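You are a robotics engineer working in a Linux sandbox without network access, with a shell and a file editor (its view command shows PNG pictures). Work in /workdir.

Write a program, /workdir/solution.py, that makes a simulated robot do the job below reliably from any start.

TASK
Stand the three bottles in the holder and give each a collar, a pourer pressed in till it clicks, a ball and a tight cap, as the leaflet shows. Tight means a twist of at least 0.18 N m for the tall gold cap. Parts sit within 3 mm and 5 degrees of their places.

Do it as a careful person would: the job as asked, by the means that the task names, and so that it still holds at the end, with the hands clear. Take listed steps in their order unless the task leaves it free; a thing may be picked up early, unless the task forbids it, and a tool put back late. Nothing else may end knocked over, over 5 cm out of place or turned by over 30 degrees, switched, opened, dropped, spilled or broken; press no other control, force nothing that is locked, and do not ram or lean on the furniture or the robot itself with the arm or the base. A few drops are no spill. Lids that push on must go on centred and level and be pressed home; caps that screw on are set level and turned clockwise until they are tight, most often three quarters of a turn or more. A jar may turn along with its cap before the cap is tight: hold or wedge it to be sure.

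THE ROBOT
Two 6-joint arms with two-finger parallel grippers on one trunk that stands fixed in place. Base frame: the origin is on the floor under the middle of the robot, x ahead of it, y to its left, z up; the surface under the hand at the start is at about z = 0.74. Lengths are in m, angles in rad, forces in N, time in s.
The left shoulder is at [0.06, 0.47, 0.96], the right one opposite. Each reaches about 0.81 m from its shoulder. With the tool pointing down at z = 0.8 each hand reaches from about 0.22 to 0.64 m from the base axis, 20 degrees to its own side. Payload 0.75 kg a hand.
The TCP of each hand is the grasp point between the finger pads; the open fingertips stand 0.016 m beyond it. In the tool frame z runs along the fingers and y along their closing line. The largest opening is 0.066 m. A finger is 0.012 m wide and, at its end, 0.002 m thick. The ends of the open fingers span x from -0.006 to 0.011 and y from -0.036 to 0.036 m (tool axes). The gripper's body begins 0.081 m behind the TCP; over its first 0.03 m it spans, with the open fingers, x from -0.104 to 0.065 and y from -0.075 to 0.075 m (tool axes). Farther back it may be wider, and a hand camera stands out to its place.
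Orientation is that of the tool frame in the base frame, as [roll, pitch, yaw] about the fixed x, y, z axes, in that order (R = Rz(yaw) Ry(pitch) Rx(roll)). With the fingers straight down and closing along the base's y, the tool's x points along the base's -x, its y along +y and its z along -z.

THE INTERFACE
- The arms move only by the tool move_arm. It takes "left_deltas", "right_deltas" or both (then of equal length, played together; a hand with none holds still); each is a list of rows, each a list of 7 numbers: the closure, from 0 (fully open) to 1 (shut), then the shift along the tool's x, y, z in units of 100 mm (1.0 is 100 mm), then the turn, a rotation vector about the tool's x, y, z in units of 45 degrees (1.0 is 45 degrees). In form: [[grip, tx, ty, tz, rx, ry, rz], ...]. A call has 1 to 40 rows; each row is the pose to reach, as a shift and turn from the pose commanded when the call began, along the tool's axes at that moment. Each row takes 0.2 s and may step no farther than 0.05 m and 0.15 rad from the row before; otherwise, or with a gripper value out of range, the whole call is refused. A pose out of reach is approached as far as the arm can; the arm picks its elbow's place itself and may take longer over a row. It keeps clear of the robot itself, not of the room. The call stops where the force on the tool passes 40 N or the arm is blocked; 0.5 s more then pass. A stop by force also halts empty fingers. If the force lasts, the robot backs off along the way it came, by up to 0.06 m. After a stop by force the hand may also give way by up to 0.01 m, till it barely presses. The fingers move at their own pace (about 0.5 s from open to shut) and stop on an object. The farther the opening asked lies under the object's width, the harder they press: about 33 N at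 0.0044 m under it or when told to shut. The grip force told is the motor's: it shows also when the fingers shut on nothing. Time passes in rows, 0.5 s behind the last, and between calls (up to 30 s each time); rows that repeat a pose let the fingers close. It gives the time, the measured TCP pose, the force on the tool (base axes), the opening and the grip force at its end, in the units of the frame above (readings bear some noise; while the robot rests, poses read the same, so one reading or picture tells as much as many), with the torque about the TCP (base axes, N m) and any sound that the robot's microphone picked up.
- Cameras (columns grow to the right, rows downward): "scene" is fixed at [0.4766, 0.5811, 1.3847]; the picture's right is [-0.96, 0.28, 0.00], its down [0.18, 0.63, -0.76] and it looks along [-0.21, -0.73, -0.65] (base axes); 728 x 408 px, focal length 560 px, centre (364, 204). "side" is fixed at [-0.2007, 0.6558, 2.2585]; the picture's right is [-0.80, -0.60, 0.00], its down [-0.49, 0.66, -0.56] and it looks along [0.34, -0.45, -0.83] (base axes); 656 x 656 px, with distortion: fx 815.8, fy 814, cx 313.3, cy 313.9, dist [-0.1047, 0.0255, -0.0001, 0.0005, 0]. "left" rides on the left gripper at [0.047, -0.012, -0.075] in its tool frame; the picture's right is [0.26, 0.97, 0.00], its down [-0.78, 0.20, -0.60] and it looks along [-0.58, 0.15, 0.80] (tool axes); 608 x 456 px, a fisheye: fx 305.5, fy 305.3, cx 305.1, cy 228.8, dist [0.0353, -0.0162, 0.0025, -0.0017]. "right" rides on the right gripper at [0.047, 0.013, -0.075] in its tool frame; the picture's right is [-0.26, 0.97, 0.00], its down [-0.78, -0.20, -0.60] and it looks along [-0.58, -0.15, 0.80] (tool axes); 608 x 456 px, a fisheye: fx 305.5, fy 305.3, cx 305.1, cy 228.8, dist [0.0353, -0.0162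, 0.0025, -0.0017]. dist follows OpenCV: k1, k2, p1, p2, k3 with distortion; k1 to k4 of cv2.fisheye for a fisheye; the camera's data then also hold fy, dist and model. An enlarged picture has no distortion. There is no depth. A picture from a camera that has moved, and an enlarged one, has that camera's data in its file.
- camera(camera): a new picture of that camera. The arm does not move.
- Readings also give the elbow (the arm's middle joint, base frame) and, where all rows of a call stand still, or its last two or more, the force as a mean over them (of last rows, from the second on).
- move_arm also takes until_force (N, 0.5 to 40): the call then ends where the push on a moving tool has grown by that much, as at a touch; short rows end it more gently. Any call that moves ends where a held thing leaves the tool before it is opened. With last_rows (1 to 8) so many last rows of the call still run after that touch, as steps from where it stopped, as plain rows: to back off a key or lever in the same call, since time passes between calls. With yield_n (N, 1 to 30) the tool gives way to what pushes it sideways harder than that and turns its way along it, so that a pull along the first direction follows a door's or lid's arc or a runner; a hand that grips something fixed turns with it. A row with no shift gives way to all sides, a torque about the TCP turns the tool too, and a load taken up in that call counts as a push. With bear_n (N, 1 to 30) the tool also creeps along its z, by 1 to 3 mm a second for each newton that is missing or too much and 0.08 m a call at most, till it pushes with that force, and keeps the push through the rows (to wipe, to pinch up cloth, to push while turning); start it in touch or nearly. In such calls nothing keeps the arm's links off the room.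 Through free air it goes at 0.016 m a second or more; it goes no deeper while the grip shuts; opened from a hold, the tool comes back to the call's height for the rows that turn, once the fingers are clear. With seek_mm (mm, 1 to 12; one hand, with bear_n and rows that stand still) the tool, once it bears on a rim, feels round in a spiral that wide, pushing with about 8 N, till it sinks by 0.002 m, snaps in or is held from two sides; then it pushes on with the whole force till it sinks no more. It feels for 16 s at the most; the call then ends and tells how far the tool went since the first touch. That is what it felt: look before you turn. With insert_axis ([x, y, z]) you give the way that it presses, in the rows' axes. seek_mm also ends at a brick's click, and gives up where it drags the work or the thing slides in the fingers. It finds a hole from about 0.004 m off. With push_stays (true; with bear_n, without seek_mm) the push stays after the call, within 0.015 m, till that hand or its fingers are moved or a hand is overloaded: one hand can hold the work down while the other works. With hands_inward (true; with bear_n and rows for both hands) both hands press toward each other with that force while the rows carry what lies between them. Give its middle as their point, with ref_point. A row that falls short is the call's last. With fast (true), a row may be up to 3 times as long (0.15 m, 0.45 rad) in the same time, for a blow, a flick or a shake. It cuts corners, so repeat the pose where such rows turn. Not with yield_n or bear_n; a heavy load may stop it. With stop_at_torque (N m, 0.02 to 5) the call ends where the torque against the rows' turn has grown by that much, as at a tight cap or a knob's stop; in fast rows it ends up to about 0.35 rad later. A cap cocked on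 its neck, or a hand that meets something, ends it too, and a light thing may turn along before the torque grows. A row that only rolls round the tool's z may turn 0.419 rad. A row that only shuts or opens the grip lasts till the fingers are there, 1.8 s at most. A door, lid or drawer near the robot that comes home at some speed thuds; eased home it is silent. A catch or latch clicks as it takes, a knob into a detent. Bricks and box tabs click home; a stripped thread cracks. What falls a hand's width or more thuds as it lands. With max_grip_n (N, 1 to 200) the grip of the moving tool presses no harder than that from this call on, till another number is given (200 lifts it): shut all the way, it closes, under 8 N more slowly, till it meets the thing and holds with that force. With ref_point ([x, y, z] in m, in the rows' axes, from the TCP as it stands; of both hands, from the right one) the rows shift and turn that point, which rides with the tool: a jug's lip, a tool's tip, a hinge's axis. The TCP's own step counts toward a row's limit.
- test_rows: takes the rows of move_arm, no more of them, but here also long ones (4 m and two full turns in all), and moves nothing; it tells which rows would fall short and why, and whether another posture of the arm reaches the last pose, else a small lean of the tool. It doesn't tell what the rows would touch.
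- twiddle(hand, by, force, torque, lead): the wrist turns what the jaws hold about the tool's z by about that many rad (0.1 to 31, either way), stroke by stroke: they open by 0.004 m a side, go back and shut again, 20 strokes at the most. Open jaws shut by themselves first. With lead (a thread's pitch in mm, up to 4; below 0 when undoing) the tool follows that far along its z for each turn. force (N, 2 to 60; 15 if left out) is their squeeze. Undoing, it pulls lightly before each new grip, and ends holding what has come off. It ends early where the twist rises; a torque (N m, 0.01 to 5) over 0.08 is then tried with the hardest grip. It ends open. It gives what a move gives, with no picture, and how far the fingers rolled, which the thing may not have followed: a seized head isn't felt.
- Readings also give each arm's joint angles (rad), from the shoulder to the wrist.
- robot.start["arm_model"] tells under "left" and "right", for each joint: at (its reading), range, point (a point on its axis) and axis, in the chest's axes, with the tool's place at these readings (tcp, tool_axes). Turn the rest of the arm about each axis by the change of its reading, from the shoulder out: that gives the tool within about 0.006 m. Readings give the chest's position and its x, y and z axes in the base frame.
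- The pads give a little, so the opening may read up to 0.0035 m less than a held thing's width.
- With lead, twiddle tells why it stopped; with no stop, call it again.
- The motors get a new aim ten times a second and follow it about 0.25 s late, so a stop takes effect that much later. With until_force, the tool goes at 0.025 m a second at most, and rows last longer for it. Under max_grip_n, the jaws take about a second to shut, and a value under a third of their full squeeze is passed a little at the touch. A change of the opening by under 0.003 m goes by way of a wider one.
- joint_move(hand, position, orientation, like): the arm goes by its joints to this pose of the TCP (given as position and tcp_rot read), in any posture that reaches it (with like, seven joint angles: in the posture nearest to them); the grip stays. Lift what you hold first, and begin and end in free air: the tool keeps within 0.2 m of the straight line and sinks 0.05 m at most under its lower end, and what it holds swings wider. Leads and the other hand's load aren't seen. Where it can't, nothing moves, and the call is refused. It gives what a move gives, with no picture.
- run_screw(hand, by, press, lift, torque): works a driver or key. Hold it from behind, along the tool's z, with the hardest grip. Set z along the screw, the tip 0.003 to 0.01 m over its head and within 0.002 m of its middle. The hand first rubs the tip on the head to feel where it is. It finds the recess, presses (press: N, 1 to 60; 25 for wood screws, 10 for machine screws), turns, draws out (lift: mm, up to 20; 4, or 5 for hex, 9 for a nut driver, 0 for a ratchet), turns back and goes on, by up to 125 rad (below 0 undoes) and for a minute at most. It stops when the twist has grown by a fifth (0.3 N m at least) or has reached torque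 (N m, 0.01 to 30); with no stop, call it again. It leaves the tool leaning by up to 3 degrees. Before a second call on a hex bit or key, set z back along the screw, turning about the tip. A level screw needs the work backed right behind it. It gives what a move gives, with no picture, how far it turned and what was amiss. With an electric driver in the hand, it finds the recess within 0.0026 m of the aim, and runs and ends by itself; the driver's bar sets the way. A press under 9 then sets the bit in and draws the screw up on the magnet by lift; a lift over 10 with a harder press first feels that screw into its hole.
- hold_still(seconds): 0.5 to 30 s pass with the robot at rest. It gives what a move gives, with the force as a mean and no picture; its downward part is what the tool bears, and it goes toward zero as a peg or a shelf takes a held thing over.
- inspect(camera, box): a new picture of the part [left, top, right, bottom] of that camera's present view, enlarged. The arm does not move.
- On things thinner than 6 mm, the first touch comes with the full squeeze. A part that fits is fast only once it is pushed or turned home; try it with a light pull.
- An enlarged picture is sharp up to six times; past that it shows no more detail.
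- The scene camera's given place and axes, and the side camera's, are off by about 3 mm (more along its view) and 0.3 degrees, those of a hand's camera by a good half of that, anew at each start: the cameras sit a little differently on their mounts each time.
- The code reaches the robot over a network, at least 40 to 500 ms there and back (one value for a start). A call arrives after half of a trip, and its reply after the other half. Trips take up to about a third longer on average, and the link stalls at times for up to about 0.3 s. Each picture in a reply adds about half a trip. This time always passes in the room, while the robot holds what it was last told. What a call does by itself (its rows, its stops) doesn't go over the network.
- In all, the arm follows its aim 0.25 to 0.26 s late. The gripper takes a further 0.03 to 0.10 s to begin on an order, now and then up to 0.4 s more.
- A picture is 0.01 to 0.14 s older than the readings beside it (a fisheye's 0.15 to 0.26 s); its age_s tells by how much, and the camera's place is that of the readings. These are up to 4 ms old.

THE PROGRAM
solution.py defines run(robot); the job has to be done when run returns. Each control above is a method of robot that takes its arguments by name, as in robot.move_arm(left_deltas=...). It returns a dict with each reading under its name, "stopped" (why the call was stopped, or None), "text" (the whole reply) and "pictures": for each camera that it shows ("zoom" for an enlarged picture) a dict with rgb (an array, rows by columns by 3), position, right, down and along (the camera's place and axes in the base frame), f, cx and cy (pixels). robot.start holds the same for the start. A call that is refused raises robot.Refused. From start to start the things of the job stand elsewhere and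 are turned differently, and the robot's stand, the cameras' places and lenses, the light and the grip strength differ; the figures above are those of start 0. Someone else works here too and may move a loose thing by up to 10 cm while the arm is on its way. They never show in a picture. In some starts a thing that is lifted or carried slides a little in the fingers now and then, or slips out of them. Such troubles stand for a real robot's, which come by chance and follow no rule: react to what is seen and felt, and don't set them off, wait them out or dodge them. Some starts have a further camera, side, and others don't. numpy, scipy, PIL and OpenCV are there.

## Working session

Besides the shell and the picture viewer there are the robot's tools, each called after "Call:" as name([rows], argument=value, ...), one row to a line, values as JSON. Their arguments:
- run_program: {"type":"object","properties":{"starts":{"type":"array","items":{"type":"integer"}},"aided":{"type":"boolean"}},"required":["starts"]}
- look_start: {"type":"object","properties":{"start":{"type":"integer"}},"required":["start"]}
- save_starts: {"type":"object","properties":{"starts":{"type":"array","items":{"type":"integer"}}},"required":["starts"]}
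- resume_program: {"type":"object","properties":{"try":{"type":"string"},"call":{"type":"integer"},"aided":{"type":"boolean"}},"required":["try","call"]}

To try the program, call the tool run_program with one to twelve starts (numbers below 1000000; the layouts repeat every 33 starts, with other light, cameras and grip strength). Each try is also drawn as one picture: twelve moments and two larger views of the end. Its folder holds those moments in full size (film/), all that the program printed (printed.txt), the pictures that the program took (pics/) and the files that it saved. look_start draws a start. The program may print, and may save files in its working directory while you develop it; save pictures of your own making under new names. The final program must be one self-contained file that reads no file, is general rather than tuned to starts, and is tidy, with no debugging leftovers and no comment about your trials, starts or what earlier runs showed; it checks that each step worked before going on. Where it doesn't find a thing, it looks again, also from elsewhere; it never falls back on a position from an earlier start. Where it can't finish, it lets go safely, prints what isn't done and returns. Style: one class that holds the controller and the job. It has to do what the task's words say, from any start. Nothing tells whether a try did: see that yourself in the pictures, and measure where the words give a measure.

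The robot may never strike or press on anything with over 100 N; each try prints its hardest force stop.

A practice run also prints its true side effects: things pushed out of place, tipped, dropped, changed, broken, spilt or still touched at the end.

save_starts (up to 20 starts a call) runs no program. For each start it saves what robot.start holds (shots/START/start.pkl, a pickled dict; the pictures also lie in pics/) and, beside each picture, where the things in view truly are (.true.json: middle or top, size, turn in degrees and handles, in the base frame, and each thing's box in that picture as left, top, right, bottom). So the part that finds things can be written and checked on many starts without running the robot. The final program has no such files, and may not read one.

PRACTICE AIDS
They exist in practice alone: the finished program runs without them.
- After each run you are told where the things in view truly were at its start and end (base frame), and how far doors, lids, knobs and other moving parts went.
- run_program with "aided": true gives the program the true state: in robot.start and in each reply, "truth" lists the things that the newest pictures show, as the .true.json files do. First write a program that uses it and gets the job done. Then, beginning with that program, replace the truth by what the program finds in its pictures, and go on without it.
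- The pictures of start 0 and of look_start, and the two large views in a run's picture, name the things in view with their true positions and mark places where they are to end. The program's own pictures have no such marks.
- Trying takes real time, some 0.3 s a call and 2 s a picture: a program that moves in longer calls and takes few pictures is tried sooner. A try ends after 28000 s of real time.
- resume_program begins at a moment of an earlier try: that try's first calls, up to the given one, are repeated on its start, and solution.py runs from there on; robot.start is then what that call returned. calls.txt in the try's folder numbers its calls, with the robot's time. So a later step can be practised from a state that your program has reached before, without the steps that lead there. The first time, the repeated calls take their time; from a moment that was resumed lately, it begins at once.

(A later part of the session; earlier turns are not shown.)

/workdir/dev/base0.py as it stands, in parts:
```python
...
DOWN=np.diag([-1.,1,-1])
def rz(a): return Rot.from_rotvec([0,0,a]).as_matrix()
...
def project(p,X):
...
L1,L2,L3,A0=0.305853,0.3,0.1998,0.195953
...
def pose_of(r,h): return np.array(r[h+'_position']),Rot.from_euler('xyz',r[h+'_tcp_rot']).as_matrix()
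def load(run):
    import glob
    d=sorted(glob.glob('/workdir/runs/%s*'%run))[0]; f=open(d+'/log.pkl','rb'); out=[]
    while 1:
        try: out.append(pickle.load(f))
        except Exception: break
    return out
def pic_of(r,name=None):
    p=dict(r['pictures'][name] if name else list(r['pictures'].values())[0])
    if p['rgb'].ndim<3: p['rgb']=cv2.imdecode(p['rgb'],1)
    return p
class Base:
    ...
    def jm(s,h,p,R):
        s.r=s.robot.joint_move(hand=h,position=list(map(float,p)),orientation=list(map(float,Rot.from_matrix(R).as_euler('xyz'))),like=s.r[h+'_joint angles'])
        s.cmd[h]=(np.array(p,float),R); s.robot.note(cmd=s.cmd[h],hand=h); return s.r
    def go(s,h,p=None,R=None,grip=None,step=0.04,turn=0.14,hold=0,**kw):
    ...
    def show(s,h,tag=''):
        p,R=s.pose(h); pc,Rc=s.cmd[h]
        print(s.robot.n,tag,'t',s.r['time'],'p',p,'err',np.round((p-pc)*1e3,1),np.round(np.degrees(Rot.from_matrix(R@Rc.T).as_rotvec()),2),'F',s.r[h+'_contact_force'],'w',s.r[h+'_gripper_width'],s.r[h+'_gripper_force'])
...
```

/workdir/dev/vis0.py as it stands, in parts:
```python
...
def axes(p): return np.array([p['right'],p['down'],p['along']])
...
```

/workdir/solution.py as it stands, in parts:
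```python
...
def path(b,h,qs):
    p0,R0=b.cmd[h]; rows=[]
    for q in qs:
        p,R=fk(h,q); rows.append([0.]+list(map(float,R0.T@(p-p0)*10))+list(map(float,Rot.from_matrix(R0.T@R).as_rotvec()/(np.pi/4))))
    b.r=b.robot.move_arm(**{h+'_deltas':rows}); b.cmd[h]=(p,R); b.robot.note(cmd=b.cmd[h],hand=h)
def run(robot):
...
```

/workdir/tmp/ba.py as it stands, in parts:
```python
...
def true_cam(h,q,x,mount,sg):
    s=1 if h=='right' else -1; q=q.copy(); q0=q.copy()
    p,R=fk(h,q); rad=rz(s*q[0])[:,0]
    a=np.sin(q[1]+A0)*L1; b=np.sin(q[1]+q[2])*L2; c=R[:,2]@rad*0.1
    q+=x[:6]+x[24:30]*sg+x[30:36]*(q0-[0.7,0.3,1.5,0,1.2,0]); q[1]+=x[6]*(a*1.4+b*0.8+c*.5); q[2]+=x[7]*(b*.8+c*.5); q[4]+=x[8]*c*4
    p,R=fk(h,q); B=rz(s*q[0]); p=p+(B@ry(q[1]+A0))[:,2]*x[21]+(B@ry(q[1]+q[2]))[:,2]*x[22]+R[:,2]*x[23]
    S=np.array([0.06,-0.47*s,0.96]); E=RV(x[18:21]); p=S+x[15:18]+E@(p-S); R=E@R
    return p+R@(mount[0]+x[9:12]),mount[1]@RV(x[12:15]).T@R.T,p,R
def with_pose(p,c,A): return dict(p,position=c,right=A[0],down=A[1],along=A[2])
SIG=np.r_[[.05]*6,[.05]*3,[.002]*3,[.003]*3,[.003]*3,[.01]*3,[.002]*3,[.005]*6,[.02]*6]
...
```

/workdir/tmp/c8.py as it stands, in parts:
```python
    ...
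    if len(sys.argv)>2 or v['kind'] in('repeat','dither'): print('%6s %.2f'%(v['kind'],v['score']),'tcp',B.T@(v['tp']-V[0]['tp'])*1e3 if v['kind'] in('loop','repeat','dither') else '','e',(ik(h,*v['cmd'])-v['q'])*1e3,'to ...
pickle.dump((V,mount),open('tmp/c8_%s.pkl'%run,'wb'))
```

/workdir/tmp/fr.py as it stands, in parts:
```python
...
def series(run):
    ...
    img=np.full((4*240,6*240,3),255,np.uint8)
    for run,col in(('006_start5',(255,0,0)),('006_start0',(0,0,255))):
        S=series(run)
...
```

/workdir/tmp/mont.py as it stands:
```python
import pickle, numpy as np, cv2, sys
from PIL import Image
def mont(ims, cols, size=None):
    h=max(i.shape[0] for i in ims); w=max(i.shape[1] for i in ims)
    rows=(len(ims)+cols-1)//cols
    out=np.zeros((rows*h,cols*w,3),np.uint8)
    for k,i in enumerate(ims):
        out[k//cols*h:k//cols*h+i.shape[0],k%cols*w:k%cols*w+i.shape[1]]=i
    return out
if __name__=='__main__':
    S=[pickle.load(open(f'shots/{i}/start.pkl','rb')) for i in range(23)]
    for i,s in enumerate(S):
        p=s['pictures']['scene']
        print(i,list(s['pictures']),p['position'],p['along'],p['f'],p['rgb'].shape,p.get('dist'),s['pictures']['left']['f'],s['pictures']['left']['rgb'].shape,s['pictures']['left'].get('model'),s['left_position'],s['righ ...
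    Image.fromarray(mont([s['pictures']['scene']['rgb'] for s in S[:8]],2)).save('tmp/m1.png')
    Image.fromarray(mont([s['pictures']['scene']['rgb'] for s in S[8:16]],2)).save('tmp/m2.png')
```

```bash
cd /workdir
cat > tmp/c9.py <<'E'
from ba import *
from fr import series
np.set_printoptions(formatter={'float':lambda x:'%.1f'%x})
for run in('008_start0','008_start33'):
    V,mount=pickle.load(open('tmp/c8_%s.pkl'%run,'rb')); V=[v for v in V if v['score']>0.55]; V=V[:28:7]+V[28:]
    keys=sorted({tuple(v['X']) for v in V})
    for name,use in(('off+cam',[*range(6),*range(9,15)]),('+sag',[*range(15)])):
        def res(z,full=False):
            x=np.zeros(36); x[use]=z[:len(use)]*SIG[use]; X=np.array(keys)+z[len(use):].reshape(-1,3)*[.0004,.0004,.001]; out=[]
            for v in V:
                c,A,_,_=true_cam('right',v['q'],x,mount,0); E=A.T@axes(v['p']); i=keys.index(tuple(v['X'])); t=.13 if keys[i][1]>0 else .025
                out.append(np.r_[c+E@(v['c']+t*v['ax']-v['p']['position'])-X[i]-[0,0,t],(E@v['ax'])[:2]]*1e3)
            if full: return x,X,np.array(out)
            return np.r_[(np.array(out)/[.2,.2,.3,2,2]).ravel(),z]
        x,X,out=res(least_squares(res,np.zeros(len(use)+3*len(keys))).x,True)
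        print(run,name,x[use]*1e3,'rms',np.round(np.sqrt((out**2).mean(0)),2).tolist(),'dz',(X[:,2]-.74)*1e3)
# dead band
rows=[]
for run in('006_start0','006_start5','008_start0','008_start33'):
    S=series(run)
    for p,a in zip(S,S[1:]):
        if p[2]==a[2] and a[3] is not None: rows.append((a[4],a[4]-p[4],a[3]-a[4],run[2]=='8'))
q,dq,e,held=map(np.array,zip(*rows))
A=np.sin(q[:,1]+A0);B=np.sin(q[:,1]+q[:,2])
for j in range(6):
    for s in(1,-1):
        for lo,hi in((.004,.03),(.03,9)):
            k=(s*dq[:,j]>lo)&(s*dq[:,j]<hi)&(held|(hi<1))
            if k.sum()<4: continue
            if j==1:
                M=np.c_[np.ones(k.sum()),A[k]]; c=np.linalg.lstsq(M,e[k,j]*1e3,rcond=None)[0]; print(j,s,lo,k.sum(),c,'sd %.1f'%(e[k,j]*1e3-M@c).std())
            else: print(j,s,lo,k.sum(),'%.1f sd %.1f'%(e[k,j].mean()*1e3,e[k,j].std()*1e3),end=' | ')
    print()
E
python tmp/c9.py; python - <<'E'
import sys; sys.path.insert(0,'dev')
from vis0 import *
M={'left':[],'right':[]}
for run in('006_start0','006_start5','008_start0','008_start33','007'):
    for n,name,kw,r in load(run):
        if 'time' in r: last=r
        if name in('camera','inspect') and kw['camera'] in M:
            p=list(r['pictures'].values())[0]; tp,R=pose_of(last,kw['camera']); M[kw['camera']].append(np.r_[R.T@(p['position']-tp),(axes(p)@R).ravel()])
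for h in M:
    a=[]
    for i in range(23):
        s=pickle.load(open(f'shots/{i}/start.pkl','rb')); p=s['pictures'][h]; tp,R=pose_of(s,h); a.append(np.r_[R.T@(p['position']-tp),(axes(p)@R).ravel()])
    print(h,np.mean(M[h],0),'\n',np.mean(a,0),np.std(a,0)[:3])
E
```

```text
008_start0 off+cam [-6.5 -1.0 -5.3 21.0 10.5 40.5 0.8 -0.4 -0.2 1.6 3.9 0.2] rms [0.13, 0.13, 0.15, 2.16, 1.52] dz [-1.2 0.2 0.4 0.3 1.0]
008_start0 +sag [-6.5 0.8 -5.7 21.0 9.5 40.6 -3.1 4.8 -9.3 0.8 -0.4 -0.6 1.6 3.9 0.2] rms [0.13, 0.12, 0.16, 2.09, 1.43] dz [-1.2 0.3 0.4 0.3 1.1]
008_start33 off+cam [-7.1 -1.8 -4.8 19.9 10.9 42.5 0.7 -0.2 -0.3 2.8 -0.5 0.2] rms [0.14, 0.14, 0.13, 2.36, 1.42] dz [-1.1 0.2 0.5 0.3 1.2]
008_start33 +sag [-7.1 -0.3 -5.6 19.9 9.9 42.5 -2.5 7.0 -8.0 0.7 -0.2 -0.6 2.8 -0.4 0.2] rms [0.14, 0.13, 0.14, 2.34, 1.35] dz [-1.1 0.2 0.5 0.3 1.2]
0 1 0.004 53 1.4 sd 2.2 | 0 1 0.03 8 5.6 sd 5.0 | 0 -1 0.004 59 -0.8 sd 2.1 | 0 -1 0.03 10 -3.0 sd 2.2 | 
1 1 0.004 34 [-0.6 -9.0] sd 2.6
1 1 0.03 14 [2.2 -3.2] sd 3.5
1 -1 0.004 22 [-26.6 -26.3] sd 3.0
1 -1 0.03 10 [-32.6 -16.1] sd 4.3

2 1 0.004 89 -1.6 sd 4.6 | 2 1 0.03 16 0.6 sd 8.2 | 2 -1 0.004 78 -10.9 sd 5.3 | 2 -1 0.03 10 -20.3 sd 9.3 | 
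3 1 0.004 63 1.0 sd 2.4 | 3 1 0.03 4 1.6 sd 2.7 | 3 -1 0.004 68 -0.4 sd 2.4 | 
4 1 0.004 55 1.5 sd 3.9 | 4 1 0.03 11 5.1 sd 6.7 | 4 -1 0.004 65 -2.0 sd 3.6 | 4 -1 0.03 18 -1.4 sd 5.5 | 
5 1 0.004 45 0.1 sd 3.2 | 5 1 0.03 22 5.4 sd 4.5 | 5 -1 0.004 42 0.2 sd 2.6 | 5 -1 0.03 28 -4.4 sd 4.8 | 
left [ 0.0473 -0.0117 -0.0755  0.256   0.9667  0.0003 -0.7758  0.2057 -0.5965 -0.5766  0.1525  0.8026] 
 [ 0.0471 -0.0125 -0.0753  0.2557  0.9668  0.0001 -0.7757  0.2052 -0.5968 -0.577   0.1525  0.8024] [0.0012 0.0011 0.0002]
right [ 0.0472  0.0124 -0.0744 -0.2565  0.9665  0.0008 -0.7756 -0.2054 -0.5968 -0.5767 -0.1538  0.8024] 
 [ 0.0472  0.0125 -0.0744 -0.2559  0.9667 -0.0001 -0.7756 -0.2054 -0.5969 -0.577  -0.1527  0.8023] [0.0002 0.0002 0.0002]
```

```bash
cd /workdir; cat dev/base0.py - > solution.py <<'E'
def run(robot):
    b=Base(robot)
    b.jm('left',[0.4,0.3,1.05],DOWN); b.jm('right',[0.4,-0.45,1.05],DOWN)
    for h in('right','left'):
        for g in(0,0.4,0.7,0.0):
            b.go(h,grip=g,hold=3); b.show(h)
            b.robot.inspect(camera=h,box=[165,80,445,360])
    b.jm('left',[0.15,0.72,1.08],rz(1.2)@DOWN); b.jm('right',[0.15,-0.72,1.08],rz(-1.2)@DOWN)
    b.robot.camera(camera='scene')
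    h='right'
    b.jm(h,[0.3,-0.2,0.95],DOWN); p0,R0=b.cmd[h]
    for yaw in(0,0.8,1.57,3.1):
      for z in(0.757,0.8,0.85):
        R=rz(yaw)@DOWN; w=list(map(float,Rot.from_matrix(R0.T@R).as_rotvec()/(np.pi/4)))
        t=b.robot.test_rows(right_deltas=[[0.]+list(map(float,R0.T@(np.array([x,-0.15,z])-p0)*10))+w for x in np.arange(0.34,0.1,-0.01)])['text']
        print(yaw,z,t[:42],t[t.find('('):][:90])
E
```

```text
(no output)
```

Call:
run_program(starts=[0], aided=true)

```text
start 0: the program ran to its end; ended at 26 s after 34 calls; force stops 0; side effects: none; picture: runs/009_start0/film.png
truly, at the start (base frame, m): small red bottle middle [0.509, 0.172, 0.815], turned -25.0 degrees; neck collar middle [0.317, -0.258, 0.746], turned -42.0 degrees; valve ball middle [0.437, -0.194, 0.746], turned -162.0 degrees; small red bottle middle [0.238, 0.017, 0.815], turned -108.0 degrees; neck collar middle [0.39, -0.504, 0.746], turned -143.0 degrees; valve ball middle [0.515, 0.039, 0.746], turned 129.0 degrees; small red bottle middle [0.447, 0.079, 0.815], turned 71.0 degrees; neck collar middle [0.45, -0.406, 0.746], turned 27.0 degrees; valve ball middle [0.553, -0.107, 0.746], turned -100.0 degrees; pourer middle [0.257, -0.144, 0.753], turned 143.0 degrees; tall gold cap middle [0.565, -0.413, 0.759], turned 127.0 degrees; pourer middle [0.525, -0.317, 0.753], turned -3.0 degrees; tall gold cap middle [0.42, -0.304, 0.759], turned -87.0 degrees; pourer middle [0.409, -0.252, 0.753], turned -12.0 degrees; tall gold cap middle [0.263, -0.347, 0.759], turned 118.0 degrees; ball rest middle [0.485, -0.08, 0.744], turned -90.0 degrees
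truly, at the end (base frame, m): small red bottle middle [0.509, 0.172, 0.815], turned -25.0 degrees; neck collar middle [0.317, -0.258, 0.746], turned -42.0 degrees; valve ball middle [0.437, -0.194, 0.746], turned -162.0 degrees; small red bottle middle [0.238, 0.017, 0.815], turned -108.0 degrees; neck collar middle [0.39, -0.504, 0.746], turned -143.0 degrees; valve ball middle [0.515, 0.039, 0.746], turned 129.0 degrees; small red bottle middle [0.447, 0.079, 0.815], turned 71.0 degrees; neck collar middle [0.45, -0.406, 0.746], turned 27.0 degrees; valve ball middle [0.553, -0.107, 0.746], turned -100.0 degrees; pourer middle [0.257, -0.144, 0.753], turned 143.0 degrees; tall gold cap middle [0.565, -0.413, 0.759], turned 127.0 degrees; pourer middle [0.525, -0.317, 0.753], turned -3.0 degrees; tall gold cap middle [0.42, -0.304, 0.759], turned -87.0 degrees; pourer middle [0.409, -0.252, 0.753], turned -12.0 degrees; tall gold cap middle [0.263, -0.347, 0.759], turned 118.0 degrees; ball rest middle [0.485, -0.08, 0.744], turned -90.0 degrees
0661 0.1
5  t 6.3 p [ 0.4017 -0.4492  1.0395] err [  1.7   0.8 -10.5] [-0.09  1.83 -0.2 ] F [4.0, 1.5, -2.9] w 0.0399 0.2
7  t 8.0 p [ 0.402  -0.4495  1.0392] err [  2.    0.5 -10.8] [-0.09  1.72 -0.2 ] F [13.8, 0.6, 3.9] w 0.0199 0.0
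9  t 10.0 p [ 0.4016 -0.4495  1.0394] err [  1.6   0.5 -10.6] [-0.09  1.78 -0.2 ] F [4.2, 0.0, -3.7] w 0.0655 0.1
11  t 11.5 p [0.401  0.299  1.0374] err [  1.   -1.  -12.6] [0.78 1.72 0.19] F [7.1, -3.5, 1.1] w 0.0661 0.1
13  t 13.3 p [0.4011 0.2994 1.0376] err [  1.1  -0.6 -12.4] [0.78 1.72 0.19] F [7.5, -4.7, 1.8] w 0.0399 0.1
15  t 15.1 p [0.4009 0.2994 1.0376] err [  0.9  -0.6 -12.4] [0.72 1.72 0.2 ] F [10.2, -4.1, 3.1] w 0.0199 0.0
17  t 16.8 p [0.4009 0.2994 1.0376] err [  0.9  -0.6 -12.4] [0.78 1.61 0.19] F [11.1, -5.6, 3.5] w 0.0655 0.1
0 0.757 right hand would fall short: row 12, 13, 1 (row 12: the arm would meet the robot's body; short by 0.008 m and 0.0 rad; no clear postu
0 0.8 right hand would fall short: row 16, 17, 1 (row 16: the arm would meet the robot's body; short by 0.006 m and 0.0 rad; no clear postu
0 0.85 right hand would fall short: row 17, 18, 1 (row 17: the arm would meet the robot's body; short by 0.006 m and 0.0 rad; no clear postu
0.8 0.757 right hand would fall short: row 12, 13, 1 (row 12: the arm would meet the robot's body; short by 0.012 m and 0.0 rad; no clear postu
0.8 0.8 right hand would fall short: row 13, 14, 1 (row 13: the arm would meet the robot's body; short by 0.01 m and 0.0 rad; no clear postur
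0.8 0.85 right hand would fall short: row 15, 16, 1 (row 15: the arm would meet the robot's body; short by 0.01 m and 0.0 rad; no clear postur
1.57 0.757 right hand would fall short: row 10, 11, 1 (row 10: the arm would meet the robot's body; short by 0.004 m and 0.0 rad; no clear postu
1.57 0.8 right hand would fall short: row 12, 13, 1 (row 12: the arm would meet the robot's body; short by 0.005 m and 0.0 rad; no clear postu
1.57 0.85 right hand would fall short: row 15, 16, 1 (row 15: the arm would meet the robot's body; short by 0.013 m and 0.0 rad; no clear postu
3.1 0.757 right hand would fall short: row 15, 16, 1 (row 15: the arm would meet the robot's body; short by 0.008 m and 0.0 rad; no clear postu
3.1 0.8 right hand would fall short: row 16, 17, 1 (row 16: the arm would meet the robot's body; short by 0.012 m and 0.0 rad; no clear postu
3.1 0.85 right hand would fall short: row 18, 19, 2 (row 18: the arm would meet the robot's body; short by 0.012 m and 0.0 rad; no clear postu
```

```bash
cd /workdir; cat > tmp/v.py <<'E'
import sys; sys.path.insert(0,'dev'); sys.path.insert(0,'tmp')
from vis0 import *
from mont import mont
L=load('009'); A=[]
for n,name,kw,r in L:
    if 'time' in r: last=r
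    if name=='inspect':
        p=pic_of(r); h=kw['camera']; tp,R=pose_of(last,h); w=last[h+'_gripper_width']/2
        im=(255*(p['rgb']/255.)**0.5).astype(np.uint8)
        for s in(1,-1):
            for x in(-.006,0,.006):
                for z in(.016,0,-.016): cv2.circle(im,tuple(project(p,tp+R@[x,s*w,z])[0].astype(int)),2,(255,0,0),-1)
        A.append(im[:420])
Image.fromarray(mont([A[0],A[2],A[4],A[5]],2)).save('tmp/m1.png')
E
python tmp/v.py
```

```text
(no output)
```

View /workdir/tmp/m1.png

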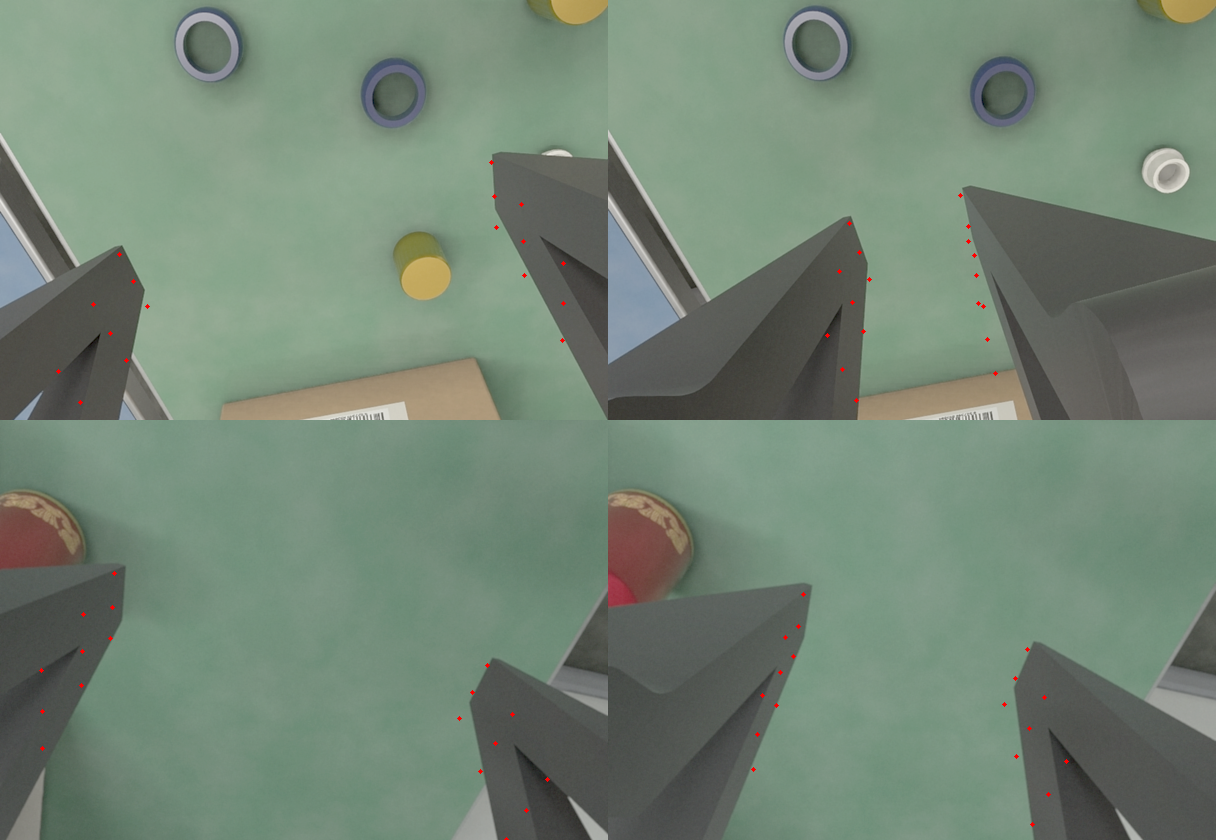

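```bash
cd /workdir; ls; ls dev tmp runs | head -120
```

```text
dev
pics
runs
shots
solution.py
start0
tmp
dev:
base0.py
vis0.py

runs:
003_start4
004_start5
005_start0
006_start0
006_start5
007_start0
008_start0
008_start33
009_start0

tmp:
a.txt
ba.py
ba_006_start0.pkl
ba_006_start5.pkl
c8.py
c8_008_start0.pkl
c8_008_start33.pkl
c9.py
dim.py
dim2.py
fr.py
fr2.py
m.py
m1.png
m2.png
mont.py
tp.pkl
tp.py
tp2.py
truth.py
v.py
```

```bash
cd /workdir; cat dev/base0.py; cat dev/vis0.py
```

```text
import numpy as np, pickle, os, sys, time, cv2
from scipy.spatial.transform import Rotation as Rot
np.set_printoptions(precision=4,suppress=True,linewidth=200)
DOWN=np.diag([-1.,1,-1])
def rz(a): return Rot.from_rotvec([0,0,a]).as_matrix()
def ry(a): return Rot.from_rotvec([0,a,0]).as_matrix()
def rx(a): return Rot.from_rotvec([a,0,0]).as_matrix()
class Logged:
    def __init__(s,robot):
        s._r=robot; s.start=robot.start; s.Refused=robot.Refused; s._f=open('log.pkl','wb'); s.n=0
        s._dump('start',{},robot.start)
    def _dump(s,name,kw,r):
        r=dict(r); r['pictures']={c:{a:(b if a!='rgb' else cv2.imencode('.png',b,[cv2.IMWRITE_PNG_COMPRESSION,1])[1]) for a,b in p.items()} for c,p in r.get('pictures',{}).items()}
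        pickle.dump((s.n,name,kw,r),s._f); s._f.flush()
    def note(s,**kw):
        pickle.dump((s.n,'note',kw,{}),s._f); s._f.flush()
    def __getattr__(s,name):
        def call(**kw):
            r=getattr(s._r,name)(**kw); s.n+=1; s._dump(name,kw,r); return r
        return call
def project(p,X):
    R=np.array([p['right'],p['down'],p['along']]); c=(np.atleast_2d(X)-p['position'])@R.T
    f=p['f']; fy=p.get('fy',f)
    if p.get('model')=='fisheye':
        r=np.hypot(c[:,0],c[:,1])+1e-12; t=np.arctan2(r,c[:,2]); k=p['dist']
        s=t*(1+k[0]*t**2+k[1]*t**4+k[2]*t**6+k[3]*t**8)/r; x,y=c[:,0]*s,c[:,1]*s
    else:
        x,y=c[:,0]/c[:,2],c[:,1]/c[:,2]
        if 'dist' in p:
            k1,k2,p1,p2,k3=p['dist']; r2=x*x+y*y; s=1+k1*r2+k2*r2**2+k3*r2**3
            x,y=x*s+2*p1*x*y+p2*(r2+2*x*x),y*s+p1*(r2+2*y*y)+2*p2*x*y
    return np.stack([f*x+p['cx'],fy*y+p['cy']],1)
L1,L2,L3,A0=0.305853,0.3,0.1998,0.195953
def fk(h,q):
    s=1 if h=='right' else -1
    B=rz(s*q[0]); F=B@ry(q[1]+q[2]); R=F@rz(s*q[3])@ry(q[4])@rz(s*q[5])
    return np.array([0.06,-0.47*s,0.96])+(B@ry(q[1]+A0))[:,2]*L1+F[:,2]*L2+R[:,2]*L3,R
def ik(h,p,R):
    s=1 if h=='right' else -1
    w=np.array(p)-R[:,2]*L3-[0.06,-0.47*s,0.96]; d=np.linalg.norm(w)
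    c=(d*d-L1*L1-L2*L2)/(2*L1*L2)
    if abs(c)>1: return None
    b=np.arccos(c); a=np.arctan2(np.hypot(w[0],w[1]),w[2])-np.arctan2(L2*np.sin(b),L1+L2*c); y=np.arctan2(w[1],w[0])
    M=(rz(y)@ry(a+b)).T@R
    return np.array([s*y,a-A0,b+A0,s*np.arctan2(M[1,2],M[0,2]),np.arccos(M[2,2]),s*np.arctan2(M[2,1],-M[2,0])])
def pose_of(r,h): return np.array(r[h+'_position']),Rot.from_euler('xyz',r[h+'_tcp_rot']).as_matrix()
def load(run):
    import glob
    d=sorted(glob.glob('/workdir/runs/%s*'%run))[0]; f=open(d+'/log.pkl','rb'); out=[]
    while 1:
        try: out.append(pickle.load(f))
        except Exception: break
    return out
def pic_of(r,name=None):
    p=dict(r['pictures'][name] if name else list(r['pictures'].values())[0])
    if p['rgb'].ndim<3: p['rgb']=cv2.imdecode(p['rgb'],1)
    return p
class Base:
    def __init__(s,robot):
        s.robot=Logged(robot); s.r=robot.start; s.cams=dict(robot.start['pictures'])
        s.cmd={h:s.pose(h) for h in('left','right')}; s.grip={'left':0,'right':0}
        s.mount={}
        for h in s.cmd:
            p,R=s.pose(h); c=s.cams[h]
            s.mount[h]=(R.T@(c['position']-p),np.array([c['right'],c['down'],c['along']])@R)
    def pose(s,h): return np.array(s.r[h+'_position']),Rot.from_euler('xyz',s.r[h+'_tcp_rot']).as_matrix()
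    def jm(s,h,p,R):
        s.r=s.robot.joint_move(hand=h,position=list(map(float,p)),orientation=list(map(float,Rot.from_matrix(R).as_euler('xyz'))),like=s.r[h+'_joint angles'])
        s.cmd[h]=(np.array(p,float),R); s.robot.note(cmd=s.cmd[h],hand=h); return s.r
    def go(s,h,p=None,R=None,grip=None,step=0.04,turn=0.14,hold=0,**kw):
        p0,R0=s.cmd[h]; p=p0 if p is None else np.array(p,float); R=R0 if R is None else R
        if grip is not None: s.grip[h]=grip
        d=R0.T@(p-p0); w=Rot.from_matrix(R0.T@R).as_rotvec()
        n=int(max(1,np.ceil(np.linalg.norm(d)/step),np.ceil(np.linalg.norm(w)/turn)))
        rows=[[float(s.grip[h])]+list(map(float,d*k/n*10))+list(map(float,w*k/n/(np.pi/4))) for k in range(1,n+1)]
        rows+=[rows[-1]]*hold
        s.r=s.robot.move_arm(**{h+'_deltas':rows},**kw); s.cmd[h]=(p,R); s.robot.note(cmd=s.cmd[h],hand=h)
        if s.r['stopped']: print('STOP',s.r['stopped'])
        return s.r
    def show(s,h,tag=''):
        p,R=s.pose(h); pc,Rc=s.cmd[h]
        print(s.robot.n,tag,'t',s.r['time'],'p',p,'err',np.round((p-pc)*1e3,1),np.round(np.degrees(Rot.from_matrix(R@Rc.T).as_rotvec()),2),'F',s.r[h+'_contact_force'],'w',s.r[h+'_gripper_width'],s.r[h+'_gripper_force'])
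    def cam(s,c):
        d=dict(s.cams[c])
        if c in s.mount:
            p,R=s.pose(c); o,A=s.mount[c]; A=A@R.T
            d.update(position=p+R@o,right=A[0],down=A[1],along=A[2])
        return d
    def zoom(s,c,X,rad):
        d=s.cam(c); u=project(d,X)[0]; h=d['f']*rad/np.linalg.norm(np.array(X)-d['position'])
        H,W=d['rgb'].shape[:2]
        box=[max(0,u[0]-h),max(0,u[1]-h),min(W,u[0]+h),min(H,u[1]+h)]
        try: return s.robot.inspect(camera=c,box=[int(round(b)) for b in box])['pictures']['zoom']
        except s.robot.Refused as e: print('refused',e,box)
from base0 import *
import json
from PIL import Image
def load_pic(path):
    p={k:(np.array(v) if isinstance(v,list) else v) for k,v in json.load(open(path+'.json')).items()}
    p['rgb']=np.array(Image.open(path+'.png').convert('RGB')); return p
def axes(p): return np.array([p['right'],p['down'],p['along']])
def outline(profile,eye,n=96):
    """profile rows: r,z,flag (1 sharp, 0 smooth, -1 unused) in mm, counter-clockwise; eye in m"""
    pr=np.array(profile,float); rz_=pr[:,:2]*1e-3
    seg=np.roll(rz_,-1,0)-rz_; ln=np.linalg.norm(seg,axis=1); nor=np.stack([seg[:,1],-seg[:,0]],1)/ln[:,None]
    rho,ph0=np.hypot(eye[0],eye[1]),np.arctan2(eye[1],eye[0])
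    ph=ph0+(np.arange(n)+.5)*2*np.pi/n; P,T,G=[],[],[]
    pitch=2*np.pi*rz_[:,0].max()/n
    for i,(r,z) in enumerate(rz_):
        if r>0 and pr[i,2]>=0:
            face=[(nor[k,0]*(rho*np.cos(ph-ph0)-r)+nor[k,1]*(eye[2]-z))>0 for k in(i-1,i)]
            a=ph[(face[0]|face[1]) if pr[i,2] else (face[0]^face[1])]
            P.append(np.stack([r*np.cos(a),r*np.sin(a),0*a+z],1)); T.append(np.stack([-np.sin(a),np.cos(a),0*a],1)); G+=[i]*len(a)
        if nor[i,0]>0.05:
            c=(r-nor[i,1]*(eye[2]-z)/nor[i,0])/max(rho,1e-9); m=int(ln[i]/pitch*rho/np.linalg.norm(eye))
            if abs(c)<1 and m:
                for a in(ph0+np.arccos(c),ph0-np.arccos(c)):
                    q=rz_[i]+np.outer((np.arange(m)+.5)/m,seg[i])
                    P.append(np.stack([q[:,0]*np.cos(a),q[:,0]*np.sin(a),q[:,1]],1)); T.append(np.tile([seg[i,0]*np.cos(a),seg[i,0]*np.sin(a),seg[i,1]],(m,1))/ln[i]); G+=[100+i]*m
    P,T,G=np.vstack(P),np.vstack(T),np.array(G)
    k=~hidden(profile,P,eye)
    return P[k],T[k],G[k]
_cache={}
def hidden(profile,P,eye):
    key=repr(profile); pr=np.array(profile,float)[:,:2]; lo=np.array([0,pr[:,1].min()-1])
    if key not in _cache:
        m=np.zeros((int((pr[:,1].max()-lo[1]+1)*5),int(pr[:,0].max()*5+6)),np.uint8)
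        cv2.fillPoly(m,[np.round((pr-lo)*5).astype(np.int32)],1); _cache[key]=cv2.erode(m,np.ones((3,3),np.uint8))
    m=_cache[key]; d=eye-P; d/=np.linalg.norm(d,axis=1)[:,None]
    Q=P[:,None]*1e3+d[:,None]*(np.linspace(0.1,1,60)**2*np.hypot(2*pr[:,0].max(),np.ptp(pr[:,1])))[None,:,None]
    r=np.clip(np.hypot(Q[...,0],Q[...,1])*5+.5,0,m.shape[1]-1).astype(int); z=np.clip((Q[...,2]-lo[1])*5+.5,0,m.shape[0]-1).astype(int)
    return m[z,r].any(1)
def peaks(p,u,nrm,W):
    if 'soft' not in p: p['soft']=cv2.GaussianBlur(p['rgb'].astype(np.float32),(0,0),0.7)
    s=np.arange(-W-1,W+1.01,0.5); tg=np.stack([-nrm[:,1],nrm[:,0]],1); acc=0
    span=(-2,-1,0,1,2) if 'model' not in p else (-1,0,1)
    for t in span:
        m=(u[:,None]+s[None,:,None]*nrm[:,None]+t*tg[:,None]-OFF).astype(np.float32)
        acc=acc+cv2.remap(p['soft'],m,None,cv2.INTER_CUBIC,borderMode=cv2.BORDER_REPLICATE)/len(span)
    g=np.linalg.norm(acc[:,2:]-acc[:,:-2],axis=2); a,b,c=g[:,:-2],g[:,1:-1],g[:,2:]
    top=(b>a)&(b>=c); pos=s[2:-2]+np.where(top,0.25*(a-c)/np.minimum(a-2*b+c,-1e-9),0)
    return pos,np.where(top,b*b/(b*b+3.**2),0)
OFF=0.5
def edges(p,X,T,W):
    u=project(p,X); t=project(p,X+1e-4*T)-u; t/=np.linalg.norm(t,axis=1)[:,None]+1e-12; nrm=np.stack([t[:,1],-t[:,0]],1)
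    pos,st=peaks(p,u,nrm,W); H,Wd=p['rgb'].shape[:2]
    ok=(u[:,0]>4)&(u[:,0]<Wd-4)&(u[:,1]>4)&(u[:,1]<H-4)
    if 'free' in p: ok&=p['free'][np.clip(u[:,1],0,H-1).astype(int),np.clip(u[:,0],0,Wd-1).astype(int)]>0
    return u,nrm,pos,st*ok[:,None],ok
def fit(p,model,c,R=np.eye(3),sig=(0.02,0.02,0.02,0.1,0.1,1e-6),widths=(8,4,2,1.2)):
    """model(eye)->P,T,G in its frame; pose c,R in the picture's frame"""
    c0,R0=np.array(c,float),R; c=c0.copy(); Pi=np.diag(1/np.array(sig)**2)
    for w in widths:
        P,T,G=model(R.T@(p['position']-c)); A=P@R.T; X=c+A
        u,nrm,pos,st,ok=edges(p,X,T@R.T,2.5*w)
        J=np.stack([((project(p,X+1e-5*e)-u)*nrm).sum(1)*1e5 for e in np.eye(3)],1); J=np.hstack([J,np.cross(A,J)])
        x=np.zeros(6); x0=np.r_[c-c0,Rot.from_matrix(R@R0.T).as_rotvec()]; ii=np.arange(len(u))
        for it in range(10):
            ww=w*(1-0.05*it); sc=st*np.exp(-.5*((pos-(J@x)[:,None])/ww)**2); k=sc.argmax(1); wt=sc[ii,k]; d=pos[ii,k]
            H=J.T@(J*wt[:,None])/(1+ww*ww)
            x=np.linalg.solve(H+Pi,J.T@(wt*d)/(1+ww*ww)-Pi@x0)
        c=c+x[:3]; R=Rot.from_rotvec(x[3:]).as_matrix()@R
    res=d-J@x
    return dict(c=c,R=R,H=H,score=wt[ok].mean() if ok.any() else 0,u=u+nrm*(J@x)[:,None],wt=wt,ok=ok,res=res,G=G,P=P,J=J,hit=u+nrm*d[:,None],nrm=nrm)
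def search(p,model,c,R=np.eye(3),reach=60,down=4):
    P,T,G=model(R.T@(p['position']-c)); X=c+P@R.T
    im=cv2.resize(p['rgb'].astype(np.float32),None,fx=1/down,fy=1/down,interpolation=cv2.INTER_AREA)
    gx,gy=cv2.Sobel(im,-1,1,0)/8,cv2.Sobel(im,-1,0,1)/8
    F=((gx+1j*gy)**2).sum(2)/((gx*gx+gy*gy).sum(2)+16)
    u=project(p,X); t=project(p,X+1e-4*T@R.T)-u; t=t[:,0]+1j*t[:,1]; t=-np.conj(t/abs(t))**2
    k=int(reach/down); F=np.pad(F,k); S=0
    for (x,y),tt in zip((u/down).astype(int),t):
        if 0<=x<im.shape[1] and 0<=y<im.shape[0]: S=S+(F[y:y+2*k+1,x:x+2*k+1]*tt).real
    y,x=np.unravel_index(S.argmax(),S.shape); z=(X.mean(0)-p['position'])@p['along']
    return c+((x-k)*p['right']+(y-k)*p['down'])*down*z/p['f']
def draw(p,fs,im=None):
    im=p['rgb'].copy() if im is None else im
    for f in fs:
        for u,w,ok in zip(f['u'],f['wt'],f['ok']):
            if ok: cv2.circle(im,tuple(np.round((u-OFF)*16).astype(int)),12,(0,255,255) if w>0.3 else (255,0,255),-1,cv2.LINE_AA,4)
    return im
COLLAR=[(14.3,0,1),(20,0,1),(20,9,0),(18,13,1),(14.3,13,1)]
POURER=[(0,0,0),(8.5,0,1),(9.3,2,0),(9.3,11,-1),(13,11,1),(13,13,1),(11.1,13,-1),(11.1,27,1),(8.9,27,1),(7.5,23,0),(7.5,13,-1),(0,13,0)]
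CAP=[(0,0,0),(17.5,0,1),(17.5,37,0),(16.6,39,1),(0,39,0)]
BODY=[(0,0,0),(29.5,0,1),(29.5,108,0),(21,122,0),(13,126,1),(0,126,0)]
NECK=[(9.5,126,-1),(13,126,-1),(13,150,1),(9.5,150,1)]
RING=[(30.5,6,1),(37,6,1),(37,30,1),(33,30,1),(30.5,24,0)]
COLLAR=[(15.5,0,-1),(20,0,1),(20,9,0),(18,13,1),(14,13,1),(14,1.5,0)]
POURER=[(0,0,0),(7.65,0,1),(9.15,2.5,0),(9.15,12,-1),(13,12,1),(13,14.5,1),(11,14.5,-1),(11,27,1),(8.95,27,1),(7.15,23,0),(7.15,14.5,-1),(0,14.5,0)]
CAP=[(0,0,0),(17.5,0,1),(17.5,36.5,0),(16.5,38.5,1),(0,38.5,0)]
BODY=[(0,0,0),(29.5,0,1),(29.5,108,0),(21,118.5,0),(13.5,120.8,1),(0,120.8,0)]
NECK=[(9.5,120.8,-1),(13.5,120.8,-1),(13.5,150,1),(9.5,150,1)]
def multi(prs,offs=None):
    def m(e):
        of=np.zeros((len(prs),3)) if offs is None else np.array(offs)
        o=[outline(pr,e-d) for pr,d in zip(prs,of)]
        return np.vstack([a[0]+d for a,d in zip(o,of)]),np.vstack([a[1] for a in o]),np.concatenate([a[2]+1000*k for k,a in enumerate(o)])
    return m
def on_plane(p,u,z):
    d=p['along']+p['right']*(u[0]-p['cx'])/p['f']+p['down']*(u[1]-p['cy'])/p['f']
    return p['position']+d*(z-p['position'][2])/d[2]
RING=[(30,6,1),(37,6,1),(37,30,1),(32.9,30,1),(30,22,0)]
```

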